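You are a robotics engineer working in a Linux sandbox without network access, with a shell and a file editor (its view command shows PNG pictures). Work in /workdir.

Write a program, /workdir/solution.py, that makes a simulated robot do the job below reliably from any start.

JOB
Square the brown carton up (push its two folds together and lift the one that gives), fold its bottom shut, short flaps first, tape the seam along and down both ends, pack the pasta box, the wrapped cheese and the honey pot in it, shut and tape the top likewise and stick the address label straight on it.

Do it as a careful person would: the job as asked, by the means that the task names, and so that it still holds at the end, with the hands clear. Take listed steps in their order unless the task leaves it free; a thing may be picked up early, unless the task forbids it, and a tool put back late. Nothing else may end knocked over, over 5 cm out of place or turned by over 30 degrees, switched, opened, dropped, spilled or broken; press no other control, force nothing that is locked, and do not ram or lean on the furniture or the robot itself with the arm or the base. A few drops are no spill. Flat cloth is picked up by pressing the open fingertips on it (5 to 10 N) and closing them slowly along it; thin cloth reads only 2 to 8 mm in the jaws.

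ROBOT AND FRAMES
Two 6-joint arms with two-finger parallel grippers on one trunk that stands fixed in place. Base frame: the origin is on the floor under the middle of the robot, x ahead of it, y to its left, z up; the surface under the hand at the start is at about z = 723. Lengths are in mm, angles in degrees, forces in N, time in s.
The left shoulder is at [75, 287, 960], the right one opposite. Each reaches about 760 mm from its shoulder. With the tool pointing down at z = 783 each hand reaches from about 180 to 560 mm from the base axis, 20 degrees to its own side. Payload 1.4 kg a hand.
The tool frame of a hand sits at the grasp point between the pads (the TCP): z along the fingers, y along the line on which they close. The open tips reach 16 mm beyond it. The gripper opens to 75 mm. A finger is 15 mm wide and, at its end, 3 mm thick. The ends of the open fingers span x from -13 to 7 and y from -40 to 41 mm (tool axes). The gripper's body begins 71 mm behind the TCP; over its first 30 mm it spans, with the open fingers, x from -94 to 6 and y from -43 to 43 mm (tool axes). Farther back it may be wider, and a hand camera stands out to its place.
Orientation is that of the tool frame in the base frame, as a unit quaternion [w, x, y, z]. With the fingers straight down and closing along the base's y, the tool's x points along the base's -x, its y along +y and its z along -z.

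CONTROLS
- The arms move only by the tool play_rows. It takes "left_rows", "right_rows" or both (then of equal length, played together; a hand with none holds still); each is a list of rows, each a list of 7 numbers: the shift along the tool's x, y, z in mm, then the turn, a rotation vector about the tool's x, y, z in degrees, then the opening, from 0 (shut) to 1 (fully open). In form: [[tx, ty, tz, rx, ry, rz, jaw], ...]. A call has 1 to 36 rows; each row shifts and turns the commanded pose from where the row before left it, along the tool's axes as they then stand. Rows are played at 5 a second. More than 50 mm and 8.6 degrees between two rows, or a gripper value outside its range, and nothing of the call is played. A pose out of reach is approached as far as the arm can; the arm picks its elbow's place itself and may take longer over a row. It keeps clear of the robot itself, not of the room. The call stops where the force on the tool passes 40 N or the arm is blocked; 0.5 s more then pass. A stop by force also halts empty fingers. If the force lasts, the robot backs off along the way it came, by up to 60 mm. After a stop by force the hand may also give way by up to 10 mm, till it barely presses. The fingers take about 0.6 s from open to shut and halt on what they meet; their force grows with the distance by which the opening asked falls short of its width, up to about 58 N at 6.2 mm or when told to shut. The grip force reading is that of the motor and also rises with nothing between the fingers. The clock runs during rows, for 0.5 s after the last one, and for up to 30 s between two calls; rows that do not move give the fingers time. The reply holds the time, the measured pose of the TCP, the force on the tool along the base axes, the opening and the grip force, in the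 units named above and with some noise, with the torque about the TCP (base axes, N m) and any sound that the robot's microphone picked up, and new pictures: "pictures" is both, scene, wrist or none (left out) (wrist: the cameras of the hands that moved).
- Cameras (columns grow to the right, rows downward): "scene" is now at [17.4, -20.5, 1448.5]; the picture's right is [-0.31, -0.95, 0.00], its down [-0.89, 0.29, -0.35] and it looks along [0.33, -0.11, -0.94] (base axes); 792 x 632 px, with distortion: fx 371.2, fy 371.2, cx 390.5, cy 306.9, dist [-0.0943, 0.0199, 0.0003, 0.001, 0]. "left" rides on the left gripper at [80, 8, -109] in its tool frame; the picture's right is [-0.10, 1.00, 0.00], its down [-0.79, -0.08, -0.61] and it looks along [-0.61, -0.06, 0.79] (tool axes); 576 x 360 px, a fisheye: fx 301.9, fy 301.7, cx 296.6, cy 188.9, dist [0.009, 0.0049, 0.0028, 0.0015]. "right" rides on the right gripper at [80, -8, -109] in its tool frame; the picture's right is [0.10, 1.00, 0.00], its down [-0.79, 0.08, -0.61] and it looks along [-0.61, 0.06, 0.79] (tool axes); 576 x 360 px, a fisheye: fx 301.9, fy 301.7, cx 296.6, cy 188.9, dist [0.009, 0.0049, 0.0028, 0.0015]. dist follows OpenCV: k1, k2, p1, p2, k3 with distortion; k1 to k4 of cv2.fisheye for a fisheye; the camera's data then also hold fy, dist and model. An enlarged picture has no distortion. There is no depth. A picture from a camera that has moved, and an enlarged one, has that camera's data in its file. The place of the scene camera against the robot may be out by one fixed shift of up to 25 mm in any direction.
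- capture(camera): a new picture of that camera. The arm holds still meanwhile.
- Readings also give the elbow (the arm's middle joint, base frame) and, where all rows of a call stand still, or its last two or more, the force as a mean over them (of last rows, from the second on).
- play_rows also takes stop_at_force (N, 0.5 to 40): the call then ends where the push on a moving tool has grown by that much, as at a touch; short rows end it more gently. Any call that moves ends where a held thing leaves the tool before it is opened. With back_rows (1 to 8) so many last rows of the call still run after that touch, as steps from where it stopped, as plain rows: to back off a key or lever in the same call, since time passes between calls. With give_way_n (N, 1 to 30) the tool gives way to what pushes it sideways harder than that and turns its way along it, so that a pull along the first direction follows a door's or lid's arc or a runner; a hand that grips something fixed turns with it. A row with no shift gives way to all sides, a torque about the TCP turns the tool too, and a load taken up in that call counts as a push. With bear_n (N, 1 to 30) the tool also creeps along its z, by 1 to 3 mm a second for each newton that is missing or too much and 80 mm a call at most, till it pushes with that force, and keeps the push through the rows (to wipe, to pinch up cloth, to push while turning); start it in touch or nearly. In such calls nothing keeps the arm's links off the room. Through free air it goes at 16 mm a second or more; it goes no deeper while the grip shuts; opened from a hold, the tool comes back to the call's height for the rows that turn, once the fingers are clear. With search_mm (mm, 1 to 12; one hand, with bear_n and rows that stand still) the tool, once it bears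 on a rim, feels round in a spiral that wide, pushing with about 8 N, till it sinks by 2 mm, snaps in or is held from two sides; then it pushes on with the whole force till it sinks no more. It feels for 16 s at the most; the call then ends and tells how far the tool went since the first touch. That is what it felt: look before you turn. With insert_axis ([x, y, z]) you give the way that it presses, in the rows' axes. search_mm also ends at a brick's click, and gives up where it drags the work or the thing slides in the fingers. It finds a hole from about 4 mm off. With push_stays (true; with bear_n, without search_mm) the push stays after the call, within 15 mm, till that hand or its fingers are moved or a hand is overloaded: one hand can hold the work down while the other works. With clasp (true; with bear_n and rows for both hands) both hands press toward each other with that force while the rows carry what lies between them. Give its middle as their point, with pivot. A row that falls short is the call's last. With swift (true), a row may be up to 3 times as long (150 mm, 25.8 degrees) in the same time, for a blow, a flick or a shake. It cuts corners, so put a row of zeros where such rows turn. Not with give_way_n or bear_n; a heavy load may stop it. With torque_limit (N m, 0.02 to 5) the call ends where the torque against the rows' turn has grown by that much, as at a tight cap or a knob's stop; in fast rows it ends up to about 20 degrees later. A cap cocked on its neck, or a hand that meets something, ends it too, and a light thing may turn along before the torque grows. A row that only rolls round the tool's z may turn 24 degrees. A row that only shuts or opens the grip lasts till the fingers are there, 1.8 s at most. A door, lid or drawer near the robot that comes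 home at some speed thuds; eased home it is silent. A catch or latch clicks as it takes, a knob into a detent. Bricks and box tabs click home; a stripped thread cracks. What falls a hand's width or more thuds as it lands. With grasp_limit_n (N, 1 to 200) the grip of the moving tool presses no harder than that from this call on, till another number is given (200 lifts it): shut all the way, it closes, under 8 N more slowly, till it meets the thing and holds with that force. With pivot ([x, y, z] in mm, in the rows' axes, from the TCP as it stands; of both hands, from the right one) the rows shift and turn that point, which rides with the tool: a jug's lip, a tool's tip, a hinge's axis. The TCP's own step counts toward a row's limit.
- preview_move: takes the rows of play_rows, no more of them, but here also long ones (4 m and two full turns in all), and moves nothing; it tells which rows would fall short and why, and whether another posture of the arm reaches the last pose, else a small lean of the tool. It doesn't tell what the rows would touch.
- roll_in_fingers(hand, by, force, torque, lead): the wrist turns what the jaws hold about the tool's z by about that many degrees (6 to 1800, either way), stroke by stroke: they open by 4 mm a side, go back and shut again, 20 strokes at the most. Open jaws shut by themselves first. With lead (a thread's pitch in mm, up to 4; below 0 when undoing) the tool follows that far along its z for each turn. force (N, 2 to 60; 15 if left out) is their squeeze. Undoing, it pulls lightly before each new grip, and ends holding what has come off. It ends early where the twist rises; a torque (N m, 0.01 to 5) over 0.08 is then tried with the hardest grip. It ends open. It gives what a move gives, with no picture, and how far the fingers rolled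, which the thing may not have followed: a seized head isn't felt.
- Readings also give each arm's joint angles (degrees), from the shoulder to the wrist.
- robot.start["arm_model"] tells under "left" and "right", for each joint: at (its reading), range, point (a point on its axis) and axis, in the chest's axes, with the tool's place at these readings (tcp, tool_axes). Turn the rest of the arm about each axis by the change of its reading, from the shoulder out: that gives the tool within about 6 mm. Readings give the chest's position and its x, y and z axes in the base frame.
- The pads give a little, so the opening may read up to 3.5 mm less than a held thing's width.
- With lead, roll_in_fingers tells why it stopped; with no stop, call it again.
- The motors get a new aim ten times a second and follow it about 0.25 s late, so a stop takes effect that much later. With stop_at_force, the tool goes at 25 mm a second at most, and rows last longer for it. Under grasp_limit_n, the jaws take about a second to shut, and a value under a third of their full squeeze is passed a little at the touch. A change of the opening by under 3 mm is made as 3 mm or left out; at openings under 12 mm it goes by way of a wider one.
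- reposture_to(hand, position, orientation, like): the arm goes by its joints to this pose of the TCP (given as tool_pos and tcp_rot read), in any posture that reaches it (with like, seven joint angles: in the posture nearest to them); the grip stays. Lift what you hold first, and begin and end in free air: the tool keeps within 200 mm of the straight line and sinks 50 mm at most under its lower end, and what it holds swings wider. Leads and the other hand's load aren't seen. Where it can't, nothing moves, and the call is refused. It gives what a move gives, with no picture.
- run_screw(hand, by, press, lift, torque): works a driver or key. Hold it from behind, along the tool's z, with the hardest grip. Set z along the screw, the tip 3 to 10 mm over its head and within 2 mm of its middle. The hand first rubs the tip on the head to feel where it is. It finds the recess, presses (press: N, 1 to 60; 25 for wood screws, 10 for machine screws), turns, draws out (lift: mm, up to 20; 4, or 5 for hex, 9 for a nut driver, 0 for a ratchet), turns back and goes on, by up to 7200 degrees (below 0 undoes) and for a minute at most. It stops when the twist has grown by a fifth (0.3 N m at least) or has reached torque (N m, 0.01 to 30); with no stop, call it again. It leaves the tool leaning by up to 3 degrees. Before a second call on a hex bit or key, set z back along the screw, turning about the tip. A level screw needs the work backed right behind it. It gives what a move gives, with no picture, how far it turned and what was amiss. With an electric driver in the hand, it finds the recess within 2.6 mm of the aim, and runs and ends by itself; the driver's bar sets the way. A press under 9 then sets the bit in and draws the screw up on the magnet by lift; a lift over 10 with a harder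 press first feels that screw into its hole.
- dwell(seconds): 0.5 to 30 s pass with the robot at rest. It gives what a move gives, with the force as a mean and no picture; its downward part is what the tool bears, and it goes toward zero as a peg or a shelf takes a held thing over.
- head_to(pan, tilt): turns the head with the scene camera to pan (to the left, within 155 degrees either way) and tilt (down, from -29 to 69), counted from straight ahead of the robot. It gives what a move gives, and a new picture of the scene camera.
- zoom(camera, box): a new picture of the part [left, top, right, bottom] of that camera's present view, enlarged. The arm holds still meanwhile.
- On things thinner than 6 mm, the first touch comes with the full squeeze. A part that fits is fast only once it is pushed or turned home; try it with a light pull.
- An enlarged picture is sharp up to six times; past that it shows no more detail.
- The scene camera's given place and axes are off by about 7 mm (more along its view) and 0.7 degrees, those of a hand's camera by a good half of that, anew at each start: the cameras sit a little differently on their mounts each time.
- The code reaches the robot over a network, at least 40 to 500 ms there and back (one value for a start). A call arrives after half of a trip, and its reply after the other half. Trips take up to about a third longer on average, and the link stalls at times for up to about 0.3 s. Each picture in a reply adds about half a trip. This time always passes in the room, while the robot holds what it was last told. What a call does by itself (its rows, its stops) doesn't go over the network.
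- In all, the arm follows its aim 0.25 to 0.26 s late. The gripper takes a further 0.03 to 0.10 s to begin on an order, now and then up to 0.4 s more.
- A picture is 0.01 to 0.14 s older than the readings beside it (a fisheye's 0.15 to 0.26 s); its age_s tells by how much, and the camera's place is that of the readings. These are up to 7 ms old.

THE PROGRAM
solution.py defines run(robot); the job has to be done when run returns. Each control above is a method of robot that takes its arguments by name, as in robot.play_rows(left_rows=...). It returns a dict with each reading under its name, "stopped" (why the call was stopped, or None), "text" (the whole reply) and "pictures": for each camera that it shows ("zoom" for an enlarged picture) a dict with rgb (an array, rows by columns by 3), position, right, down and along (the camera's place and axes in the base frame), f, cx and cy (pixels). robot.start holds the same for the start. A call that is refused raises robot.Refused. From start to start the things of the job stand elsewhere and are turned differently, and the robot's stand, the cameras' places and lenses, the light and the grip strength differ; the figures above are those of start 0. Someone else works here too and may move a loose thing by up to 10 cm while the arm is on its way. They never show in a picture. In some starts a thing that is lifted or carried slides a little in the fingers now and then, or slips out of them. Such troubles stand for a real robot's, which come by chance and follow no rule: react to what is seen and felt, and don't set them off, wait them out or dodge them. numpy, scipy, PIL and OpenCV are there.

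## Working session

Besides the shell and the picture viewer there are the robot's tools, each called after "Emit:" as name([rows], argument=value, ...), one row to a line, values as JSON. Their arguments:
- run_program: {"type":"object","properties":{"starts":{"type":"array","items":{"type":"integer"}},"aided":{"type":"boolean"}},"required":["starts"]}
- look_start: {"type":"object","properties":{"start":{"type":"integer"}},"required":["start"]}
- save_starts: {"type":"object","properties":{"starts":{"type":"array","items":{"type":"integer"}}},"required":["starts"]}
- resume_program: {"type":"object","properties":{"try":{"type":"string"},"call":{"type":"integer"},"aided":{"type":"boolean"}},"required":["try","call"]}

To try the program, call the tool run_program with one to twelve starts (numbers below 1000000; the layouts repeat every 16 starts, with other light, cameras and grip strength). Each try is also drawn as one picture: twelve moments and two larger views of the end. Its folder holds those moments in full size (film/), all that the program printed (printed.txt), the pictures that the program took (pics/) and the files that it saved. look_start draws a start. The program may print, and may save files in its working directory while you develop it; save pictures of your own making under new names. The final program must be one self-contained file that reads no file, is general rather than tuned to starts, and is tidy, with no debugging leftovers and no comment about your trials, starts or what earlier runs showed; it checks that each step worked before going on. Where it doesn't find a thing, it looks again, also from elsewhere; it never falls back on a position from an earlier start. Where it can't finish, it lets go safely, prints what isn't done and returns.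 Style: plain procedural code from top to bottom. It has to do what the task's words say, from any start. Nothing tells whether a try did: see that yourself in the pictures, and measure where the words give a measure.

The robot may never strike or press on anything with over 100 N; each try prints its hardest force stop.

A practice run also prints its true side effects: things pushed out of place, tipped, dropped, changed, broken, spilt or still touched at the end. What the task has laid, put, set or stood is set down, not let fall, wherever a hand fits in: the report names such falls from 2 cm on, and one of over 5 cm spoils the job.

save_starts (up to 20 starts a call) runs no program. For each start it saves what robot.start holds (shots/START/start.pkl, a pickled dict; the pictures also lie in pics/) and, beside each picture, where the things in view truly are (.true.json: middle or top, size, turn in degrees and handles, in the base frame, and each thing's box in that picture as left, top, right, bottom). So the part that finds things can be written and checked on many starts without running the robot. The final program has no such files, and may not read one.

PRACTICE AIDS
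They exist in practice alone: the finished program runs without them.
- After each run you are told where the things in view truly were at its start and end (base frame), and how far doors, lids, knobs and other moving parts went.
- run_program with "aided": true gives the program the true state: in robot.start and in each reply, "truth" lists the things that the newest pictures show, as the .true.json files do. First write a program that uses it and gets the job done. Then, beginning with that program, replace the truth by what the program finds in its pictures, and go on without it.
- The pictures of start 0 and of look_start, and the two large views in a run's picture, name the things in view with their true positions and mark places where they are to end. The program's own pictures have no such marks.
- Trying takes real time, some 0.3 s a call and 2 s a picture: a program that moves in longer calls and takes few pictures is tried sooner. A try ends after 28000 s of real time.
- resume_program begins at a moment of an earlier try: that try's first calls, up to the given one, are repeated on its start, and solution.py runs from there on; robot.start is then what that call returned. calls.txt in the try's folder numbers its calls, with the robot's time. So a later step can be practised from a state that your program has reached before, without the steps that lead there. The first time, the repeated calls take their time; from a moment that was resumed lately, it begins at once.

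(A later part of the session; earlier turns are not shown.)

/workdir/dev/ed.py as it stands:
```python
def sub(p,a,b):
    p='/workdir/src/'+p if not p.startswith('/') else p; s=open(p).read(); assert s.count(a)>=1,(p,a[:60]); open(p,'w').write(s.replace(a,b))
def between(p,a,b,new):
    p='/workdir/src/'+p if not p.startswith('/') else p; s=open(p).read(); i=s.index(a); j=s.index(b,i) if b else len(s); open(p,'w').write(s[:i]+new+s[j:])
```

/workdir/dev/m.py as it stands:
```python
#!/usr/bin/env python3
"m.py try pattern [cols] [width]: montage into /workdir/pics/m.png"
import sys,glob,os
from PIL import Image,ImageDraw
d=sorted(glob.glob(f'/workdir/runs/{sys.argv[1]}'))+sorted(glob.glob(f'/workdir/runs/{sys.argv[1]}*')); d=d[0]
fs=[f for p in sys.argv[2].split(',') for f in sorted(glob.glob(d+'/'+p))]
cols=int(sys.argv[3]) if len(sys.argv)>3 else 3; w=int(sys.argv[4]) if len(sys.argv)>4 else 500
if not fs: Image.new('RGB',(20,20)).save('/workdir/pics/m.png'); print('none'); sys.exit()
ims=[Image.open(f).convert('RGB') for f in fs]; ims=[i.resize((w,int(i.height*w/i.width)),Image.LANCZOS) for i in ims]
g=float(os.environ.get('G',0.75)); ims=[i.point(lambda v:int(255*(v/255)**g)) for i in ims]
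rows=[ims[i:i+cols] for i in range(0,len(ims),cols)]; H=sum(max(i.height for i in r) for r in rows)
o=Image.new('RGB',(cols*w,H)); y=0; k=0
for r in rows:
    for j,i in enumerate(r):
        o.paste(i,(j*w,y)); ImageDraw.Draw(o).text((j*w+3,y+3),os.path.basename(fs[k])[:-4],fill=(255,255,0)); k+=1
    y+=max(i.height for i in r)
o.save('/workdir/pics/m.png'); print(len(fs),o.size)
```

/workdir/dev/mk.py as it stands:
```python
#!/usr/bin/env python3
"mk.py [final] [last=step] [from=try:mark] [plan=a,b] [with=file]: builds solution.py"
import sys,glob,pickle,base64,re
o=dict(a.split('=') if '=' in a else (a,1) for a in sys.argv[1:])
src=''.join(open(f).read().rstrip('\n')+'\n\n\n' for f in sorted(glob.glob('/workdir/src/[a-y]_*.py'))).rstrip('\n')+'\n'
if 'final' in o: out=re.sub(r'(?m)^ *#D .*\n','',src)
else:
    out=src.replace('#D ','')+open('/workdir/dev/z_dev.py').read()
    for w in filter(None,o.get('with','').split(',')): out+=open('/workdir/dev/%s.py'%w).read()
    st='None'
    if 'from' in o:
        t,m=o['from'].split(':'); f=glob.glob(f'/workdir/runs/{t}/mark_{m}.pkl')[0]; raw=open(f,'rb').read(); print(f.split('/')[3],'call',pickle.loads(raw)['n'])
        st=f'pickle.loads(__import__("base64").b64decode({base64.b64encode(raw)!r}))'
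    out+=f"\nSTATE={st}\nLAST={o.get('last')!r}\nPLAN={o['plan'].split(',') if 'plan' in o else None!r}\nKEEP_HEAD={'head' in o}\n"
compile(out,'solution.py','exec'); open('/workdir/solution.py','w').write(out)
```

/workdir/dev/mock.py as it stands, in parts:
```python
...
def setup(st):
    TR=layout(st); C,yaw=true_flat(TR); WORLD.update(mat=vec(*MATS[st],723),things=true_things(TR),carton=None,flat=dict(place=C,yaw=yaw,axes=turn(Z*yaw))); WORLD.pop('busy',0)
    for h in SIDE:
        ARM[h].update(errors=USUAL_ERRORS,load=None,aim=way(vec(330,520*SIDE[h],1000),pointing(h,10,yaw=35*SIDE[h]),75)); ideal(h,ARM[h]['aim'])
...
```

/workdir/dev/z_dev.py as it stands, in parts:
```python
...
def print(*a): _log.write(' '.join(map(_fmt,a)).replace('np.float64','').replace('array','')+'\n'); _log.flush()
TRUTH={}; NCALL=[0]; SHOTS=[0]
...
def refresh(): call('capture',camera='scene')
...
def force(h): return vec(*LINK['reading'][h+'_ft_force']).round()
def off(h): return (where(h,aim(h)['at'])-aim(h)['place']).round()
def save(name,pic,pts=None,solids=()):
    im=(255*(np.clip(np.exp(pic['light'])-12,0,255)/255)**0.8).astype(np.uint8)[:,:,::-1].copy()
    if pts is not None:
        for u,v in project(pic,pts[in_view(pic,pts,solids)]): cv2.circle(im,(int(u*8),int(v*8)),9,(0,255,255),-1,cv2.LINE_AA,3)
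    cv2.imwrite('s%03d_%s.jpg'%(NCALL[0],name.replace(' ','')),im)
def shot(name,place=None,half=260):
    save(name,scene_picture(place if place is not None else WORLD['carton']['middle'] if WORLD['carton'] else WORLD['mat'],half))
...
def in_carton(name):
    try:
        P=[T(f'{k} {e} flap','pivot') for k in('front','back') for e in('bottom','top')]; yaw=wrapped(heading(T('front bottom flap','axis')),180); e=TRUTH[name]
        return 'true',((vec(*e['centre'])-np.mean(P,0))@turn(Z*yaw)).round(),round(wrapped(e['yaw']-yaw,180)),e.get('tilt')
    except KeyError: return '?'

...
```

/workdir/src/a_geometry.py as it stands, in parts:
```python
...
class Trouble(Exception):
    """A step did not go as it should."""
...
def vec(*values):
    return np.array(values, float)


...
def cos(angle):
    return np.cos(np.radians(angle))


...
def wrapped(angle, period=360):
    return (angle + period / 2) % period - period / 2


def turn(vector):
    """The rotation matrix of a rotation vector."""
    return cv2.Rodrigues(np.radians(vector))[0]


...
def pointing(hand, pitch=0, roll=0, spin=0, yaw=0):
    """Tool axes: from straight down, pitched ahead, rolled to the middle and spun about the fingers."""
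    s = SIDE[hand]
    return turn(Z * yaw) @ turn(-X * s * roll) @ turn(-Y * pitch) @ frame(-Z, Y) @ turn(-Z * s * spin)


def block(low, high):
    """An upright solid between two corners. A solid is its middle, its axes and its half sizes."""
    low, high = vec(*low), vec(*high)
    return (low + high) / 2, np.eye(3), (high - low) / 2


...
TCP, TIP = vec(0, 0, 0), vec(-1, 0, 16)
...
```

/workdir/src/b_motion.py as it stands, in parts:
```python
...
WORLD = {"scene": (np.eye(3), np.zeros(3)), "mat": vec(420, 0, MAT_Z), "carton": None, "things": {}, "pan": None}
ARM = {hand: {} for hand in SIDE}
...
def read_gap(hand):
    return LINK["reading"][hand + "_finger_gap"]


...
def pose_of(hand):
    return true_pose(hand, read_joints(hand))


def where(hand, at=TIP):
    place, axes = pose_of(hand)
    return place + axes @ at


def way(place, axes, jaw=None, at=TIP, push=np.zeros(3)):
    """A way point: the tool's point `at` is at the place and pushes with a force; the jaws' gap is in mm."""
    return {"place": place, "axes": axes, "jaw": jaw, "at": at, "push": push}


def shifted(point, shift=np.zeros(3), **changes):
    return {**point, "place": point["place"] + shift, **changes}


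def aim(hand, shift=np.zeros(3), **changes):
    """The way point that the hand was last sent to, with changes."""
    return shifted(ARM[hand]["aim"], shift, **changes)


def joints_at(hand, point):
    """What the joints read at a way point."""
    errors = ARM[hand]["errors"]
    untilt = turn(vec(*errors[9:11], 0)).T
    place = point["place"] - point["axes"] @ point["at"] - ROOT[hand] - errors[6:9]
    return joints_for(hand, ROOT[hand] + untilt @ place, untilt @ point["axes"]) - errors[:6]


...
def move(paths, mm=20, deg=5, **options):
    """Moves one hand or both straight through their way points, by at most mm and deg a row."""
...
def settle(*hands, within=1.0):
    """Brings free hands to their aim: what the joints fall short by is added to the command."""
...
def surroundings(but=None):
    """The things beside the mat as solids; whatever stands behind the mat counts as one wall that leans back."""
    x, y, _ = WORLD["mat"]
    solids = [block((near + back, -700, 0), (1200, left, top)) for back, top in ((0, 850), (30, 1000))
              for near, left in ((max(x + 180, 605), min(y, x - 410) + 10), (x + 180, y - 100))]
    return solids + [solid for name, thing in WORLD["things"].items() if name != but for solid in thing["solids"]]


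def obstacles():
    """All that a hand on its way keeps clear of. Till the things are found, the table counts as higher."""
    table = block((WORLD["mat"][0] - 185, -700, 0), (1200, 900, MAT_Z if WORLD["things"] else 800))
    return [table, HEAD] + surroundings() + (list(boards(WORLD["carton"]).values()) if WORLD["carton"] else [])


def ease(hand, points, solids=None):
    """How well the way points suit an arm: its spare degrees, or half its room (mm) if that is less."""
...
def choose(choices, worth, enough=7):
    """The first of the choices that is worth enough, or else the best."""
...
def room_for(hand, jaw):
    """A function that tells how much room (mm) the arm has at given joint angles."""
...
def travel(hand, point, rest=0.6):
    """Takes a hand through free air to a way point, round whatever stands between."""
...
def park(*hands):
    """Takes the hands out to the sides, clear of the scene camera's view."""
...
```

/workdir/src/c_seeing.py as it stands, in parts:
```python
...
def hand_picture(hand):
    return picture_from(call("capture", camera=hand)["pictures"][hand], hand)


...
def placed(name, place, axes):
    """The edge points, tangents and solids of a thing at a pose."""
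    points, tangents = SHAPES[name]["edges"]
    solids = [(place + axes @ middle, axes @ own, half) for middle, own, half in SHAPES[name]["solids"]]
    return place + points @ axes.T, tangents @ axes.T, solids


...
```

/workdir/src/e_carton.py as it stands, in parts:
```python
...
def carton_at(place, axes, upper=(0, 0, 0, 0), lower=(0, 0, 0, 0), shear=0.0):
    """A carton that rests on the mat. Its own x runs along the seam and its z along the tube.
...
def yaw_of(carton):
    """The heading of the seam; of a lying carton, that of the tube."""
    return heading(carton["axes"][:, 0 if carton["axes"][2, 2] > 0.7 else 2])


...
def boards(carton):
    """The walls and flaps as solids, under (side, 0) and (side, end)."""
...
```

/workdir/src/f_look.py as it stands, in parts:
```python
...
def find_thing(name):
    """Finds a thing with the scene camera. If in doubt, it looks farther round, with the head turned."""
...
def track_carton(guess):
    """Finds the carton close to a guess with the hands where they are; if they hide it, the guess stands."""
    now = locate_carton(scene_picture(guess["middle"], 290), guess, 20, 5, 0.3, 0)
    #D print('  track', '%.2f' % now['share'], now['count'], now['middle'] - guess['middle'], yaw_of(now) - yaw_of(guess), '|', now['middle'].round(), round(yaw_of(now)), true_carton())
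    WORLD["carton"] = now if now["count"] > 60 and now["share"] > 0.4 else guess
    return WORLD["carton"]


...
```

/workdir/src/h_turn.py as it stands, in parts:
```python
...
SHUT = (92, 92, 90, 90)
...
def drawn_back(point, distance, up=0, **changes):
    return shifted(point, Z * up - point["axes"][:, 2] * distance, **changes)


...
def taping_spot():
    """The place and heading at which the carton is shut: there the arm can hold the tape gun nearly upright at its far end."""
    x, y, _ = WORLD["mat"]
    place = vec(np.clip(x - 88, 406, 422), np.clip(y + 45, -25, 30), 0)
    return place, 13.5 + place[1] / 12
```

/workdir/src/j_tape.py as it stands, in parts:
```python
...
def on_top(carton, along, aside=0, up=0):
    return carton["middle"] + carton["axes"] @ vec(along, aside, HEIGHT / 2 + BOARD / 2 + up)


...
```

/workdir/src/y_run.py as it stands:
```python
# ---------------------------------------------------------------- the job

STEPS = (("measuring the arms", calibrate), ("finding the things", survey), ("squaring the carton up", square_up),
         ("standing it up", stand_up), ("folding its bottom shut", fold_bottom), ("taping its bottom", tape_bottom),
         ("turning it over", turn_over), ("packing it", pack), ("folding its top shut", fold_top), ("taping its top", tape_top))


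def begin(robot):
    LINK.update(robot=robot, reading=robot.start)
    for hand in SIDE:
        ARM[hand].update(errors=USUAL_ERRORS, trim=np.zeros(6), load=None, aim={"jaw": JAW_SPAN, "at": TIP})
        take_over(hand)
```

View /workdir/pics/m.png

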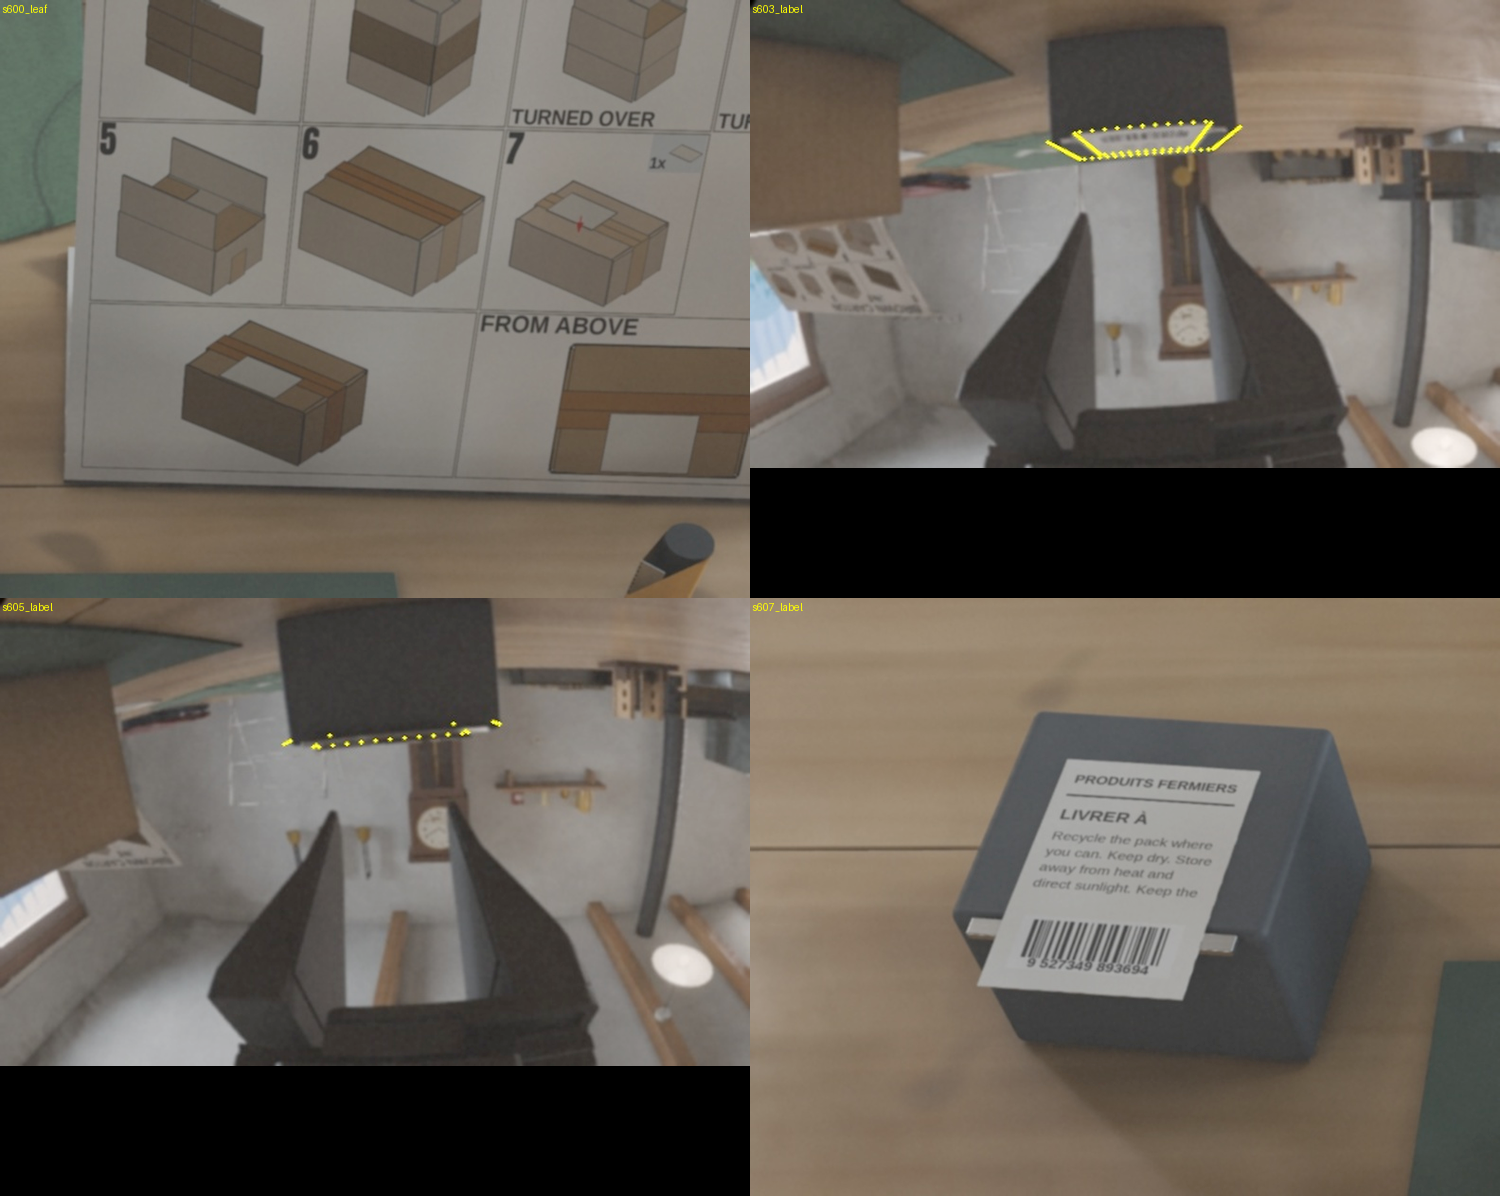

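View /workdir/runs/089_start12/film.png

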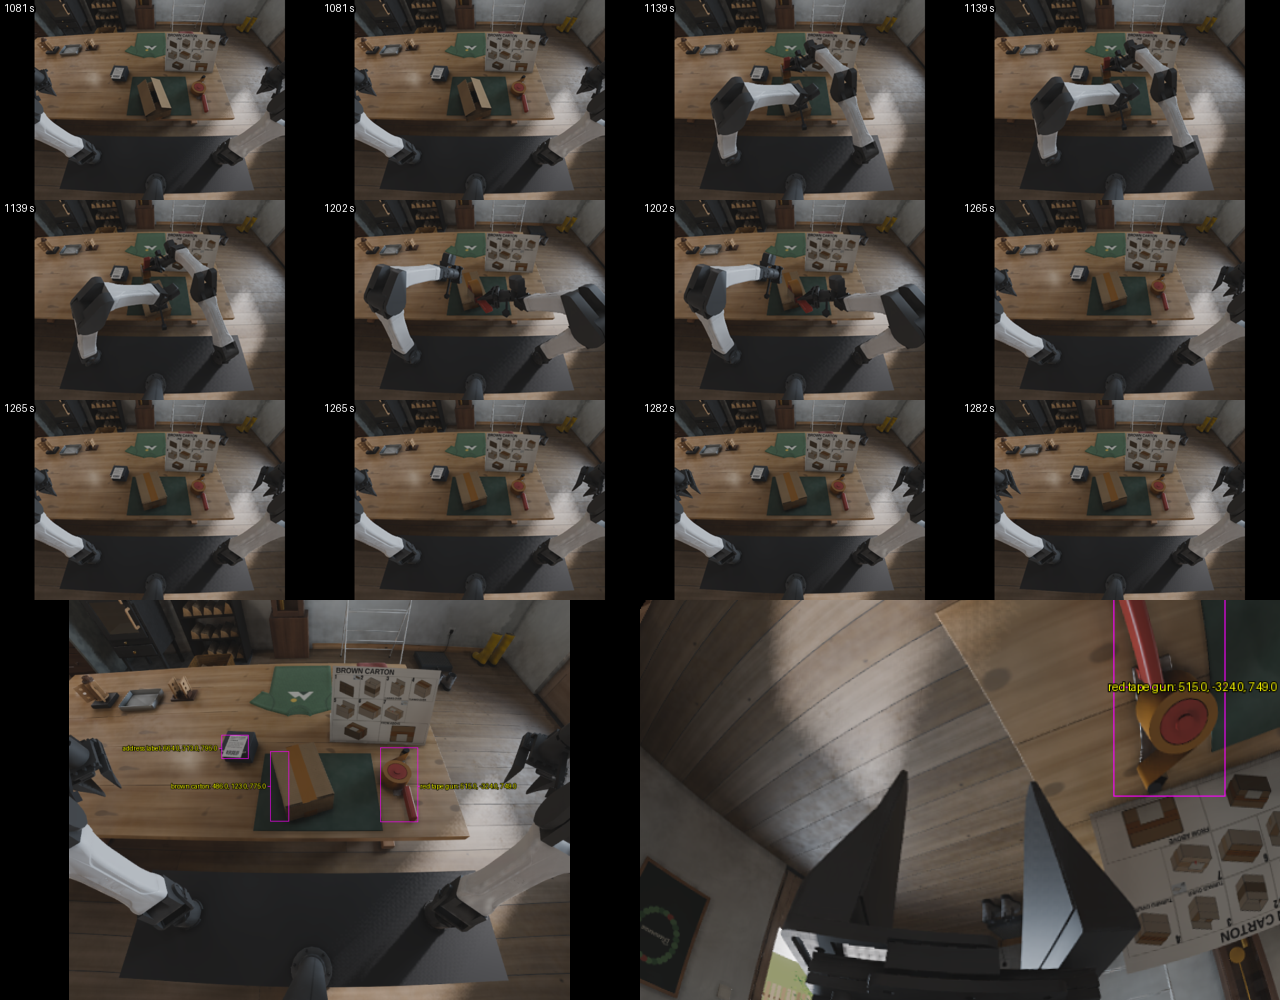

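```bash
cd /workdir && cat > dev/n18.py <<'E'
exec(open('/workdir/dev/mock.py').read())
for st in range(16):
    setup(st); p,yaw=taping_spot(); p=p+turn(Z*yaw)@X*(515-p[0])/cos(yaw); c=WORLD['carton']=carton_at(p,turn(Z*yaw),SHUT,SHUT); L=WORLD['things']['label']
    for n in ('pasta box','wrapped cheese','honey pot'): del WORLD['things'][n]
    S=surroundings(but='label')+list(boards(c).values())+[block((0,-700,0),(1200,900,720))]; o=[]
    for spin in (-90,90):
      for pitch in (80,70,60):
        best=(-99,0)
        for dy in (0,-15,15,-30,30):
            A=pointing('left',pitch,0,spin,L['yaw']+dy); w=way(L['place']+L['axes']@vec(-42,0,75),A,16); e=ease('left',[w,drawn_back(w,45),drawn_back(w,30,70)],S)
            w=way(on_top(c,-42,40,8),pointing('left',pitch,0,spin,yaw+dy),0); f=ease('left',[w,drawn_back(w,0,70),shifted(w,-50*c['axes'][:,0])],surroundings())
            if min(e,f)>min(best[0],8)+.01 and best[0]<8: best=(min(e,f),dy,round(e),round(f))
        o.append('%d/%d:%s'%(spin,pitch,best[1:]))
    print(st,L['place'][:2].round(),round(wrapped(L['yaw'])),*o)
E
python dev/n18.py | tr -d ','
```

```text
0 [480. 200.] 0 -90/80:(15 -10 9) -90/70:(15 13 19) -90/60:(0 15 34) 90/80:(30 -12 -27) 90/70:(-30 1 16) 90/60:(-30 15 16)
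1 [634. 184.] 3 -90/80:(0 -2 16) -90/70:(-15 11 25) -90/60:(-15 11 40) 90/80:(-15 -4 -1) 90/70:(-30 26 15) 90/60:(-30 32 16)
2 [729. 291.] 11 -90/80:(-15 12 2) -90/70:(-15 13 25) -90/60:(-15 13 41) 90/80:(0 -5 0) 90/70:(-30 31 10) 90/60:(-30 32 16)
3 [760. 306.] 6 -90/80:(0 12 16) -90/70:(0 13 24) -90/60:(0 13 33) 90/80:(0 6 0) 90/70:(-30 31 10) 90/60:(-30 32 16)
4 [562. 274.] 20 -90/80:(15 2 9) -90/70:(0 25 25) -90/60:(0 26 34) 90/80:(0 -19 1) 90/70:(-30 4 15) 90/60:(-30 26 16)
5 [569. 312.] 9 -90/80:(15 -1 9) -90/70:(15 16 19) -90/60:(0 28 34) 90/80:(-30 -3 -17) 90/70:(-30 23 9) 90/60:(-30 32 17)
6 [539. 347.] -23 -90/80:(-15 -4 2) -90/70:(0 6 24) -90/60:(15 18 29) 90/80:(0 8 1) 90/70:(-30 19 9) 90/60:(-30 29 17)
7 [564. 333.] -22 -90/80:(-15 5 2) -90/70:(0 11 24) -90/60:(15 21 29) 90/80:(0 6 1) 90/70:(-30 19 9) 90/60:(-30 29 17)
8 [630. 350.] 0 -90/80:(15 -2 9) -90/70:(0 14 24) -90/60:(0 27 33) 90/80:(0 -4 0) 90/70:(-30 31 10) 90/60:(-30 32 16)
9 [647. 389.] -4 -90/80:(-15 4 2) -90/70:(0 19 24) -90/60:(0 21 33) 90/80:(0 6 0) 90/70:(-30 29 10) 90/60:(-30 32 16)
10 [665. 279.] -22 -90/80:(0 2 17) -90/70:(0 18 24) -90/60:(0 14 34) 90/80:(0 14 1) 90/70:(-30 24 9) 90/60:(-30 32 17)
11 [521. 421.] -25 -90/80:(0 2 17) -90/70:(15 9 19) -90/60:(30 17 13) 90/80:(0 17 1) 90/70:(-15 19 7) 90/60:(-30 14 17)
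12 [664. 313.] -5 -90/80:(15 4 9) -90/70:(0 20 24) -90/60:(0 26 33) 90/80:(0 3 0) 90/70:(-30 31 10) 90/60:(-30 32 16)
13 [580. 300.] 0 -90/80:(15 -8 9) -90/70:(15 16 19) -90/60:(0 27 34) 90/80:(-15 -8 -6) 90/70:(-30 31 9) 90/60:(-30 32 17)
14 [530. 300.] 0 -90/80:(30 3 -17) -90/70:(15 7 19) -90/60:(0 15 34) 90/80:(-30 3 -17) 90/70:(-30 28 9) 90/60:(-30 32 17)
15 [511. 359.] 8 -90/80:(30 1 -17) -90/70:(30 27 7) -90/60:(0 12 34) 90/80:(-30 0 -17) 90/70:(-30 25 9) 90/60:(-30 32 17)
```

```bash
cd /workdir && cat > dev/x2.py <<'E'
def lab(tag):
    refresh(); e=TRUTH['address label']; p,R=pose_of('left')
    print(' ',tag,'#%d'%NCALL[0],e['centre'],e['size'],e['yaw'],e['tilt'],e['foot_top_z'],'tip',where('left').round(),'gap',read_gap('left'),off('left'),force('left')); shot(tag,where('left')+40*X,110)
def ex1():
    L=find_thing('label'); A=L['axes']; u=A[:,0]
    g=way(L['place']+A@vec(-41,0,73),A@pointing('left',68,0,-90),30)
    travel('left',drawn_back(g,55),rest=1); pic=hand_picture('left'); e=placed('label',L['place'],A); save('hand',pic,e[0],e[2])
    settle('left',within=1.5); move({'left':[g]},mm=8,rest=0.4); settle('left',within=1.5); lab('open')
    move({'left':[aim('left',jaw=0)]},grasp_limit_n=20,rest=1); lab('shut')
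    for k,(b,z) in enumerate(((3,15),(10,35),(25,60),(50,90))):
        move({'left':[shifted(g,-b*u+z*Z,jaw=0)]},mm=5,rest=0.6); lab('lift%d'%k)
    save('hand',hand_picture('left'))
E
python dev/mk.py from=088_start12:tape_top plan=ex1 with=x2
```

```text
088_start12 call 599
```

Emit:
resume_program(try="088_start12", call=599, aided=true)

```text
start 12: the program ran to its end; ended at 1308 s after 30 calls; force stops 0; side effects: parcel label is still touched; picture: runs/090_start12/film.png
truly, at the start (base frame, mm): brown carton middle [450.0, 67.0, 725.0], turned -87.0 degrees; pasta box middle [507.0, 426.0, 750.0], turned 89.0 degrees; brown carton inside top [406.0, 65.0, 806.0], turned -87.0 degrees; wrapped cheese middle [390.0, 324.0, 740.0], turned -136.0 degrees; honey pot middle [480.0, -476.0, 751.0], turned -87.0 degrees; address label middle [664.0, 313.0, 795.0], turned -95.0 degrees; brown carton left bottom flap middle [361.0, 102.0, 731.0], turned to 0.0 degrees (shut 90.0, open 0.0); brown carton left wall middle [448.0, 107.0, 731.0], turned to 2.0 degrees (shut 90.0, open 0.0); brown carton front bottom flap middle [359.0, 62.0, 725.0], turned to 0.0 degrees (shut 90.0, open 0.0); brown carton back bottom flap middle [368.0, -97.0, 734.0], turned to 0.0 degrees (shut 90.0, open 0.0); brown carton left top flap middle [535.0, 112.0, 731.0], turned to 0.0 degrees (shut 90.0, open 0.0); brown carton back wall middle [459.0, -92.0, 734.0], turned to 178.0 degrees (shut 90.0, open 0.0); brown carton front top flap middle [541.0, 72.0, 725.0], turned to 0.0 degrees (shut 90.0, open 0.0); brown carton back top flap middle [550.0, -88.0, 734.0], turned to 0.0 degrees (shut 90.0, open 0.0); label feeder middle [689.0, 310.0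, 757.0], turned -95.0 degrees; red tape gun middle [489.0, -322.0, 749.0], turned 0.0 degrees
truly, at the end (base frame, mm): brown carton middle [486.0, 123.0, 775.0], turned 17.0 degrees; address label middle [610.0, 317.0, 861.0], turned -95.0 degrees; label feeder middle [689.0, 310.0, 757.0], turned -95.0 degrees; brown carton front top flap middle [498.0, 84.0, 826.0], turned to 90.3 degrees (shut 90.0, open 0.0); brown carton right wall middle [627.0, 80.0, 775.0], turned to 89.0 degrees (shut 90.0, open 0.0); brown carton front bottom flap middle [498.0, 84.0, 725.0], turned to 90.0 degrees (shut 90.0, open 0.0); brown carton back bottom flap middle [524.0, 6.0, 725.0], turned to 90.0 degrees (shut 90.0, open 0.0); brown carton left wall middle [394.0, 10.0, 775.0], turned to 89.0 degrees (shut 90.0, open 0.0); brown carton back wall middle [536.0, -33.0, 775.0], turned to 91.0 degrees (shut 90.0, open 0.0); red tape gun middle [515.0, -324.0, 749.0], turned 1.0 degrees
truly, parts that move: brown carton left bottom flap turns from 90 (shut) to 0 (open) degrees: 0 at the start, 0 to 0 on the way, 0 at the end; brown carton left wall turns from 90 (shut) to 0 (open) degrees: 2 at the start, 2 to 89 on the way, 89 at the end; brown carton front bottom flap turns from 90 (shut) to 0 (open) degrees: 0 at the start, 0 to 90 on the way, 90 at the end; brown carton back bottom flap turns from 90 (shut) to 0 (open) degrees: 0 at the start, 0 to 90 on the way, 90 at the end; brown carton left top flap turns from 90 (shut) to 0 (open) degrees: 0 at the start, 0 to 98.2 on the way, 98.2 at the end; brown carton back wall turns from 90 (shut) to 0 (open) degrees: 178 at the start, 91 to 178 on the way, 91 at the end; brown carton front top flap turns from 90 (shut) to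 0 (open) degrees: 0 at the start, 0 to 90.3 on the way, 90.3 at the end; brown carton back top flap turns from 90 (shut) to 0 (open) degrees: 0 at the start, 0 to 90.3 on the way, 90.3 at the end
```

```bash
cd /workdir && cut -c1-190 runs/090_start12/log.txt; python dev/m.py 090_start12 "s*.jpg" 4 400
```

```text
  saw label 1 [667. 311.] -6 err [ 3. -2.] -1 0.62 0.83 105
  open #610 [664.0, 313.0, 795.0] [76.0, 114.0, 0.0] -95.0 0 [794.0, 796.0] tip [625. 316. 790.] gap 29.9 [-1.  0. -3.] [ 2. -0. -5.]
  shut #613 [666.0, 313.0, 802.0] [76.0, 114.0, 0.0] -96.0 0 [795.0, 809.0] tip [630. 317. 803.] gap 0.5 [ 3.  1. 10.] [-1. -1. -1.]
  lift0 #616 [660.0, 313.0, 806.0] [76.0, 114.0, 0.0] -96.0 11 [795.0, 818.0] tip [624. 317. 813.] gap 0.5 [1. 1. 5.] [ 3. -1. -5.]
  lift1 #619 [655.0, 314.0, 815.0] [76.0, 114.0, 0.0] -96.0 21 [795.0, 835.0] tip [617. 319. 831.] gap 0.5 [1. 2. 3.] [ 4. -1. -6.]
  lift2 #622 [635.0, 316.0, 831.0] [76.0, 114.0, 0.0] -96.0 37 [800.0, 861.0] tip [603. 319. 857.] gap 0.5 [1. 2. 4.] [ 5.  0. -5.]
  lift3 #625 [610.0, 317.0, 861.0] [76.0, 114.0, 0.0] -96.0 37 [830.0, 892.0] tip [578. 320. 887.] gap 0.5 [1. 0. 4.] [ 5.  1. -5.]
MARK ex1 628 t 1305
END
8 (1600, 638)
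```

View /workdir/pics/m.png

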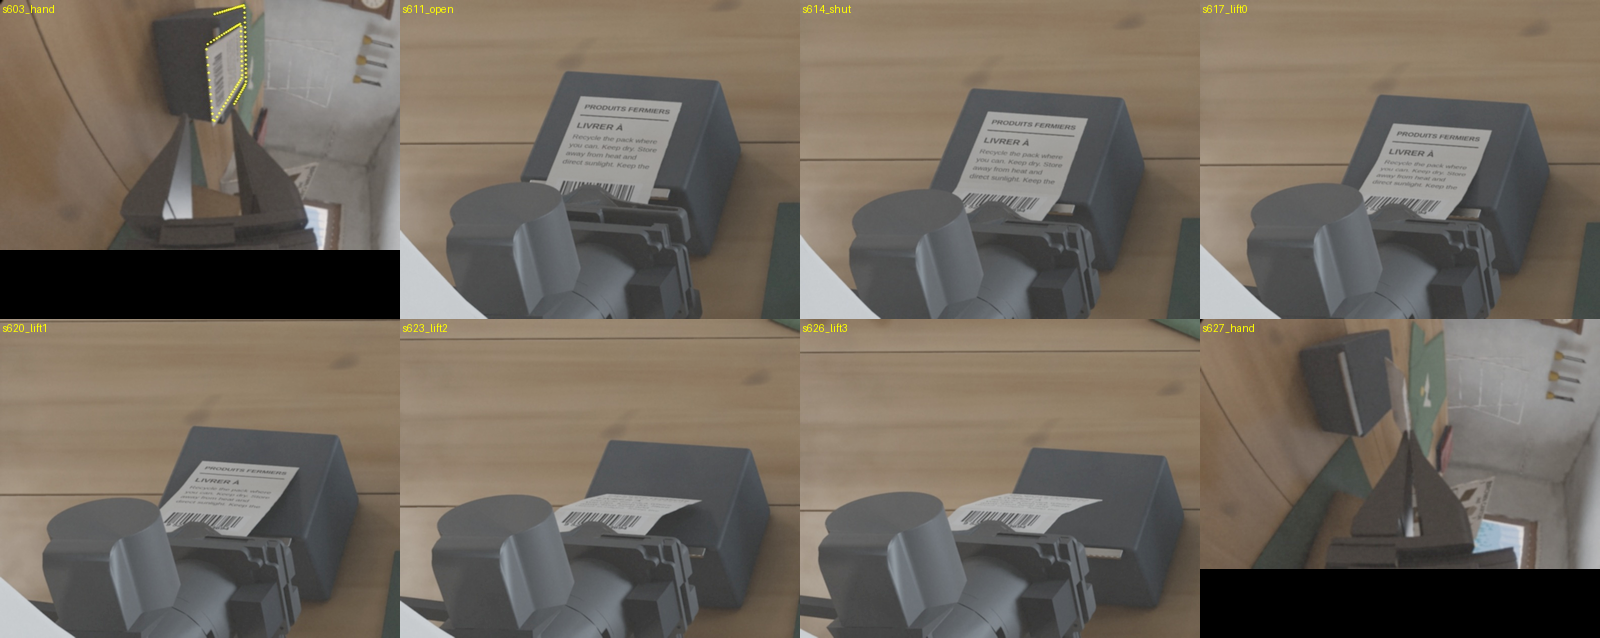

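```bash
cd /workdir && cat > src/n_label.py <<'E'
# ---------------------------------------------------------------- the label

LABEL_ASIDE, LABEL_GRIP = 38, -41


def label_way(place, axes, pitch, swing, jaw=0):
    """The left fingertips at a place, nearly level and one above the other, for a label that has these axes."""
    return way(place, axes @ pointing("left", pitch, 0, -90, swing), jaw)


def laying_ways(carton, pitch, swing):
    """The label's free end comes down first, and the rest is laid toward the robot."""
    return [label_way(on_top(carton, LABEL_GRIP + ahead, LABEL_ASIDE, up), carton["axes"], pitch, swing)
            for ahead, up in ((24, 95), (21, 58), (10, 36), (3, 19), (0, 6))]


def take_label():
    """Pinches the end of the label that juts from the feeder and peels it off; gives the hand's pitch and swing."""
    def pinch(label, pitch, swing):
        return label_way(label["place"] + label["axes"] @ vec(LABEL_GRIP, 0, 74), label["axes"], pitch, swing, 30)

    def worth(choice):
        solids = surroundings(but="label") + list(boards(WORLD["carton"]).values()) + obstacles()[:1]
        return min(ease("left", [drawn_back(pinch(label, *choice), *back) for back in ((0, 0), (50, 0), (50, 70))], solids),
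                   ease("left", laying_ways(WORLD["carton"], *choice)))

    for _ in range(4):
        label = find_thing("label")
        choice = choose([(pitch, swing) for swing in (0, 12, -12, 24, -24) for pitch in (68, 62)], worth, 8)[0]
        travel("left", drawn_back(pinch(label, *choice), 50), rest=1)
        settle("left", within=1.5)
        move({"left": [pinch(label, *choice)]}, mm=8, rest=1)
        #D lab('open')
        move({"left": [aim("left", jaw=0)]}, grasp_limit_n=20, rest=1)
        #D lab('shut')
        move({"left": [aim("left", up * Z - back * label["axes"][:, 0]) for back, up in ((3, 15), (10, 35), (25, 60), (45, 95))]}, mm=6)
        ARM["left"]["load"] = {"weight": 0, "middle": TIP, "balls": np.array([(x, 30, z, 24) for x in (-20, 20) for z in (50, 90)], float)}
        return choice
    raise Trouble("the label is not caught")


def smoothing_way(carton, along, aside, up, jaw, newtons=0):
    return way(on_top(carton, along, LABEL_ASIDE + aside, up), pointing("right", 18, 0, 0, yaw_of(carton)), jaw, vec(7, 0, 16), -newtons * Z)


def stick_label():
    choice = take_label()
    path = laying_ways(WORLD["carton"], *choice)
    travel("left", path[0])
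    carton = track_carton(WORLD["carton"])
    path = laying_ways(carton, *choice)
    move({"left": path[:1]}, rest=0.6)
    settle("left", within=1.5)
    #D lab('over')
    for point in path[1:]:
        move({"left": [point]}, mm=5, rest=0.4)
        #D lab('lay')
    ARM["left"]["load"] = None
    travel("right", smoothing_way(carton, 42, 0, 40, 0))
    settle("right", within=2)
    move({"right": [smoothing_way(carton, 42, 0, 3, 0), smoothing_way(carton, 42, 0, 0, 0, 7)]}, mm=6, rest=0.6)
    #D lab('press')
    move({"right": [smoothing_way(carton, 5, 0, 0, 0, 7)]}, mm=5, rest=0.4)
    #D lab('wipe')
    move({"left": [aim("left", jaw=10)]}, rest=0.8)
    #D lab('opened')
    move({"left": [aim("left", -45 * carton["axes"][:, 0])]}, mm=5)
    #D lab('out')
    move({"left": [drawn_back(aim("left"), 40, 40)]})
    park("left")
    move({"right": [smoothing_way(carton, -50, 0, 0, 0, 7), smoothing_way(carton, -50, 0, 25, 0)]}, mm=5)
    park()
    #D lab('done'); shot('end', on_top(carton, 0), 150)
E
python - <<'E'
exec(open('/workdir/dev/ed.py').read())
sub('y_run.py','("taping its top", tape_top))','("taping its top", tape_top),\n         ("sticking the label on", stick_label))')
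open('/workdir/dev/z_dev.py','a').write('''
def lab(tag):
    e='?'
    if TRUTH: refresh(); e=TRUTH['address label']; e=in_carton('address label'),e['foot_top_z']
    print(' ',tag,'#%d'%NCALL[0],e,'gap',read_gap('left'),off('left'),off('right'),force('right')); shot(tag,where('left')+40*X,110)
''')
E
python dev/mk.py from=088_start12:tape_top
```

```text
088_start12 call 599
```

Emit:
resume_program(try="088_start12", call=599, aided=true)

```text
start 12: the program ran to its end; ended at 1325 s after 37 calls; force stops 0; side effects: parcel label is still touched; picture: runs/091_start12/film.png
truly, at the start (base frame, mm): brown carton middle [450.0, 67.0, 725.0], turned -87.0 degrees; pasta box middle [507.0, 426.0, 750.0], turned 89.0 degrees; brown carton inside top [406.0, 65.0, 806.0], turned -87.0 degrees; wrapped cheese middle [390.0, 324.0, 740.0], turned -136.0 degrees; honey pot middle [480.0, -476.0, 751.0], turned -87.0 degrees; address label middle [664.0, 313.0, 795.0], turned -95.0 degrees; brown carton left bottom flap middle [361.0, 102.0, 731.0], turned to 0.0 degrees (shut 90.0, open 0.0); brown carton left wall middle [448.0, 107.0, 731.0], turned to 2.0 degrees (shut 90.0, open 0.0); brown carton front bottom flap middle [359.0, 62.0, 725.0], turned to 0.0 degrees (shut 90.0, open 0.0); brown carton back bottom flap middle [368.0, -97.0, 734.0], turned to 0.0 degrees (shut 90.0, open 0.0); brown carton left top flap middle [535.0, 112.0, 731.0], turned to 0.0 degrees (shut 90.0, open 0.0); brown carton back wall middle [459.0, -92.0, 734.0], turned to 178.0 degrees (shut 90.0, open 0.0); brown carton front top flap middle [541.0, 72.0, 725.0], turned to 0.0 degrees (shut 90.0, open 0.0); brown carton back top flap middle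 [550.0, -88.0, 734.0], turned to 0.0 degrees (shut 90.0, open 0.0); label feeder middle [689.0, 310.0, 757.0], turned -95.0 degrees; red tape gun middle [489.0, -322.0, 749.0], turned 0.0 degrees
truly, at the end (base frame, mm): brown carton middle [486.0, 123.0, 775.0], turned 17.0 degrees; brown carton inside top [510.0, 45.0, 731.0], turned 17.0 degrees; address label middle [502.0, 82.0, 838.0], turned -73.0 degrees; brown carton back top flap middle [524.0, 6.0, 826.0], turned to 90.2 degrees (shut 90.0, open 0.0); brown carton front top flap middle [498.0, 84.0, 826.0], turned to 90.3 degrees (shut 90.0, open 0.0); brown carton left wall middle [394.0, 10.0, 775.0], turned to 89.0 degrees (shut 90.0, open 0.0); brown carton right top flap middle [589.0, 68.0, 822.0], turned to 90.0 degrees (shut 90.0, open 0.0); brown carton front bottom flap middle [498.0, 84.0, 725.0], turned to 90.0 degrees (shut 90.0, open 0.0); brown carton right wall middle [627.0, 80.0, 775.0], turned to 89.0 degrees (shut 90.0, open 0.0); label feeder middle [689.0, 310.0, 757.0], turned -95.0 degrees; red tape gun middle [515.0, -324.0, 749.0], turned 1.0 degrees
truly, parts that move: brown carton left bottom flap turns from 90 (shut) to 0 (open) degrees: 0 at the start, 0 to 0 on the way, 0 at the end; brown carton left wall turns from 90 (shut) to 0 (open) degrees: 2 at the start, 2 to 89 on the way, 89 at the end; brown carton front bottom flap turns from 90 (shut) to 0 (open) degrees: 0 at the start, 0 to 90 on the way, 90 at the end; brown carton back bottom flap turns from 90 (shut) to 0 (open) degrees: 0 at the start, 0 to 90 on the way, 90 at the end; brown carton left top flap turns from 90 (shut) to 0 (open) degrees: 0 at the start, 0 to 98.2 on the way, 98.2 at the end; brown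 carton back wall turns from 90 (shut) to 0 (open) degrees: 178 at the start, 91 to 178 on the way, 91 at the end; brown carton front top flap turns from 90 (shut) to 0 (open) degrees: 0 at the start, 0 to 90.3 on the way, 90.3 at the end; brown carton back top flap turns from 90 (shut) to 0 (open) degrees: 0 at the start, 0 to 90.3 on the way, 90.2 at the end
```

```bash
cd /workdir && cut -c1-190 runs/091_start12/log.txt; python dev/m.py 091_start12 "s*.jpg" 5 330
```

```text
  saw label 1 [667. 311.] -6 err [ 3. -2.] -1 0.62 0.83 105
  open #606 (('true', ([224., 212.,  20.]), 68, 0), [794.0, 796.0]) gap 29.9 [ 2. -0.  6.] [3. 1. 1.] [-0.  1. -1.]
  shut #609 (('true', ([225., 211.,  26.]), 67, 0), [795.0, 809.0]) gap 0.5 [ 3. -0.  8.] [3. 2. 1.] [-0. -0. -2.]
  track 0.40 68 [-3.5 -2.2  0. ] -2.3 | [513.  43. 776.] 15 [511.  45. 776.] yaw 17
  over #619 (('true', ([ 18.,  38., 126.]), -89, 37), [870.0, 932.0]) gap 0.5 [ 0. -1.  1.] [3. 2. 1.] [-1.  1. -0.]
  lay #622 (('true', ([14., 36., 92.]), -89, 37), [837.0, 899.0]) gap 0.5 [ 0. -2.  5.] [3. 2. 1.] [0. 0. 0.]
  lay #625 (('true', ([ 9., 37., 76.]), -89, 28), [827.0, 877.0]) gap 0.5 [ 2. -1.  4.] [3. 2. 1.] [ 0.  0. -0.]
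  lay #628 (('true', ([ 3., 38., 68.]), -90, 17), [827.0, 861.0]) gap 0.5 [ 0. -1.  5.] [3. 2. 1.] [-0. -0. -1.]
  lay #631 (('true', ([ 2., 38., 62.]), -89, 6), [827.0, 848.0]) gap 0.5 [ 0. -1.  5.] [3. 2. 1.] [-1. -0.  1.]
  TEXT 633 right hand out of reach, approached as far as the arm can: row 25 (row 25: the arm can't take that pose from this posture; short by 22.0 mm and 1.0 degrees)
FAILED stick_label 633 a pose was out of reach
  fail #634 | [511.  45. 776.] yaw 17 wall 89 B 90 90 90 90 T 98 90 90 90
8 (1650, 526)
```

View /workdir/pics/m.png

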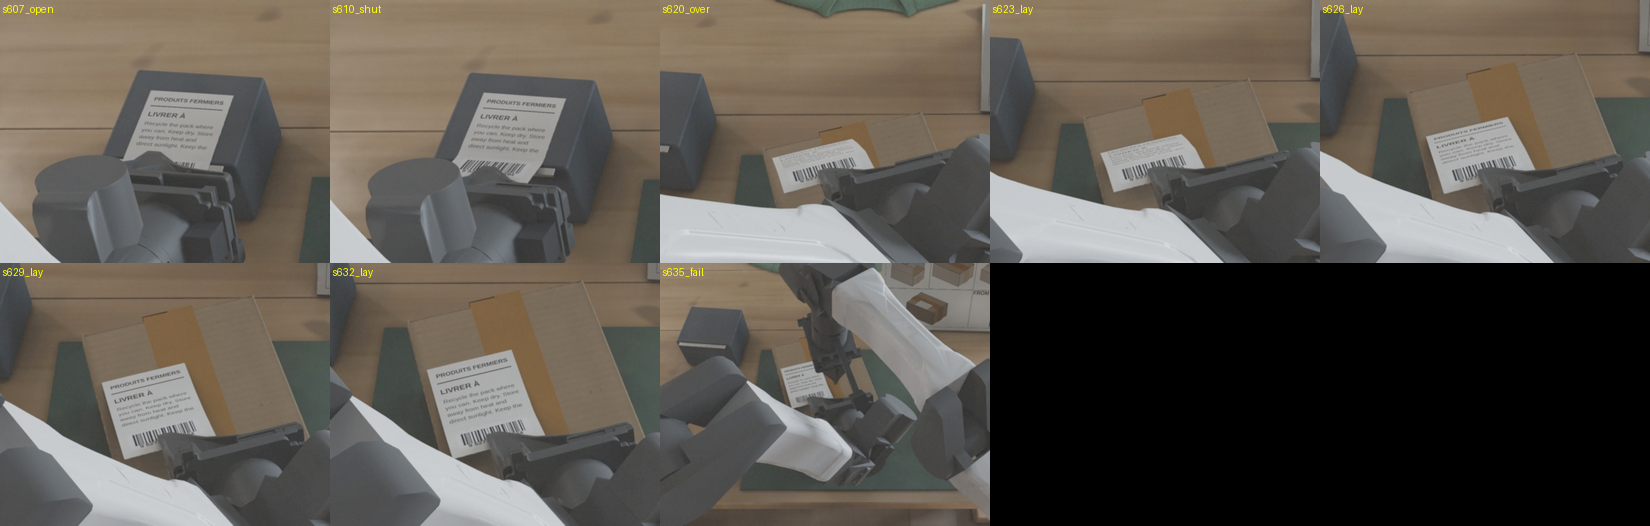

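```bash
cd /workdir && python - <<'E'
exec(open('/workdir/dev/ed.py').read())
between('n_label.py','def smoothing_way',None,'''def smoothing_way(carton, lean, along, aside, up=0, newtons=0):
    axes = pointing("right", *lean, yaw_of(carton))
    return way(on_top(carton, along, LABEL_ASIDE + aside, up), axes, 0, TIP + vec(8, 3, 0) * np.tanh(-4 * axes[2]), -newtons * Z)


def stick_label():
    choice = take_label()
    path = laying_ways(WORLD["carton"], *choice)
    travel("left", path[0])
    carton = track_carton(WORLD["carton"])
    path = laying_ways(carton, *choice)
    move({"left": path[:1]}, rest=0.6)
    settle("left", within=1.5)
    move({"left": path[1:]}, mm=5, rest=0.4)
    #D lab('lay')
    ARM["left"]["load"] = None
    room = room_for("right", 0)

    def worth(lean):
        return min(ease("right", [smoothing_way(carton, lean, along, aside, up, 7) for along in (-50, 50) for aside in (-26, 26) for up in (0, 40)]),
                   room(joints_at("right", smoothing_way(carton, lean, 10, 0, 40))) / 3)

    lean, value = choose([(pitch, roll, spin) for roll in (30, 40, 20) for pitch in (25, 32, 40) for spin in (0, -45)], worth, 5)
    #D print('  lean', lean, value)
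    travel("right", smoothing_way(carton, lean, 46, 0, 40))
    settle("right", within=2)
    move({"right": [smoothing_way(carton, lean, 46, 0, 3), smoothing_way(carton, lean, 46, 0, 0, 7)]}, mm=6, rest=0.6)
    #D lab('press')
    move({"right": [smoothing_way(carton, lean, 10, 0, 0, 7)]}, mm=5, rest=0.4)
    #D lab('wipe')
    move({"left": [aim("left", jaw=10)]}, rest=0.8)
    #D lab('opened')
    move({"left": [aim("left", -45 * carton["axes"][:, 0])]}, mm=5)
    #D lab('out')
    move({"left": [drawn_back(aim("left"), 40, 40)]})
    park("left")
    #D lab('left'); shot('end', on_top(carton, 0), 150)
    move({"right": [smoothing_way(carton, lean, -50, 0, 0, 7), smoothing_way(carton, lean, -50, 0, 25)]}, mm=5)
    park()
    #D lab('done'); shot('end', on_top(carton, 0), 150)
''')
E
python dev/mk.py from=088_start12:tape_top
```

```text
088_start12 call 599
```

Emit:
resume_program(try="088_start12", call=599, aided=true)

```text
start 12: the program ran to its end; ended at 1356 s after 48 calls; force stops 0; side effects: none; picture: runs/092_start12/film.png
truly, at the start (base frame, mm): brown carton middle [450.0, 67.0, 725.0], turned -87.0 degrees; pasta box middle [507.0, 426.0, 750.0], turned 89.0 degrees; brown carton inside top [406.0, 65.0, 806.0], turned -87.0 degrees; wrapped cheese middle [390.0, 324.0, 740.0], turned -136.0 degrees; honey pot middle [480.0, -476.0, 751.0], turned -87.0 degrees; address label middle [664.0, 313.0, 795.0], turned -95.0 degrees; brown carton left bottom flap middle [361.0, 102.0, 731.0], turned to 0.0 degrees (shut 90.0, open 0.0); brown carton left wall middle [448.0, 107.0, 731.0], turned to 2.0 degrees (shut 90.0, open 0.0); brown carton front bottom flap middle [359.0, 62.0, 725.0], turned to 0.0 degrees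 (shut 90.0, open 0.0); brown carton back bottom flap middle [368.0, -97.0, 734.0], turned to 0.0 degrees (shut 90.0, open 0.0); brown carton left top flap middle [535.0, 112.0, 731.0], turned to 0.0 degrees (shut 90.0, open 0.0); brown carton back wall middle [459.0, -92.0, 734.0], turned to 178.0 degrees (shut 90.0, open 0.0); brown carton front top flap middle [541.0, 72.0, 725.0], turned to 0.0 degrees (shut 90.0, open 0.0); brown carton back top flap middle [550.0, -88.0, 734.0], turned to 0.0 degrees (shut 90.0, open 0.0); label feeder middle [689.0, 310.0, 757.0], turned -95.0 degrees; red tape gun middle [489.0, -322.0, 749.0], turned 0.0 degrees
truly, at the end (base frame, mm): brown carton middle [477.0, 124.0, 775.0], turned 17.0 degrees; brown carton inside top [501.0, 46.0, 731.0], turned 17.0 degrees; address label middle [492.0, 81.0, 828.0], turned -72.0 degrees; red tape gun middle [515.0, -324.0, 749.0], turned 1.0 degrees
truly, parts that move: brown carton left bottom flap turns from 90 (shut) to 0 (open) degrees: 0 at the start, 0 to 89.7 on the way, 89.7 at the end; brown carton left wall turns from 90 (shut) to 0 (open) degrees: 2 at the start, 2 to 89 on the way, 89 at the end; brown carton front bottom flap turns from 90 (shut) to 0 (open) degrees: 0 at the start, 0 to 90 on the way, 90 at the end; brown carton back bottom flap turns from 90 (shut) to 0 (open) degrees: 0 at the start, 0 to 90 on the way, 90 at the end; brown carton left top flap turns from 90 (shut) to 0 (open) degrees: 0 at the start, 0 to 98.2 on the way, 98.1 at the end; brown carton back wall turns from 90 (shut) to 0 (open) degrees: 178 at the start, 91 to 178 on the way, 91 at the end; brown carton front top flap turns from 90 (shut) to 0 (open) degrees: 0 at the start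, 0 to 90.3 on the way, 90.3 at the end; brown carton back top flap turns from 90 (shut) to 0 (open) degrees: 0 at the start, 0 to 90.3 on the way, 90.2 at the end
```

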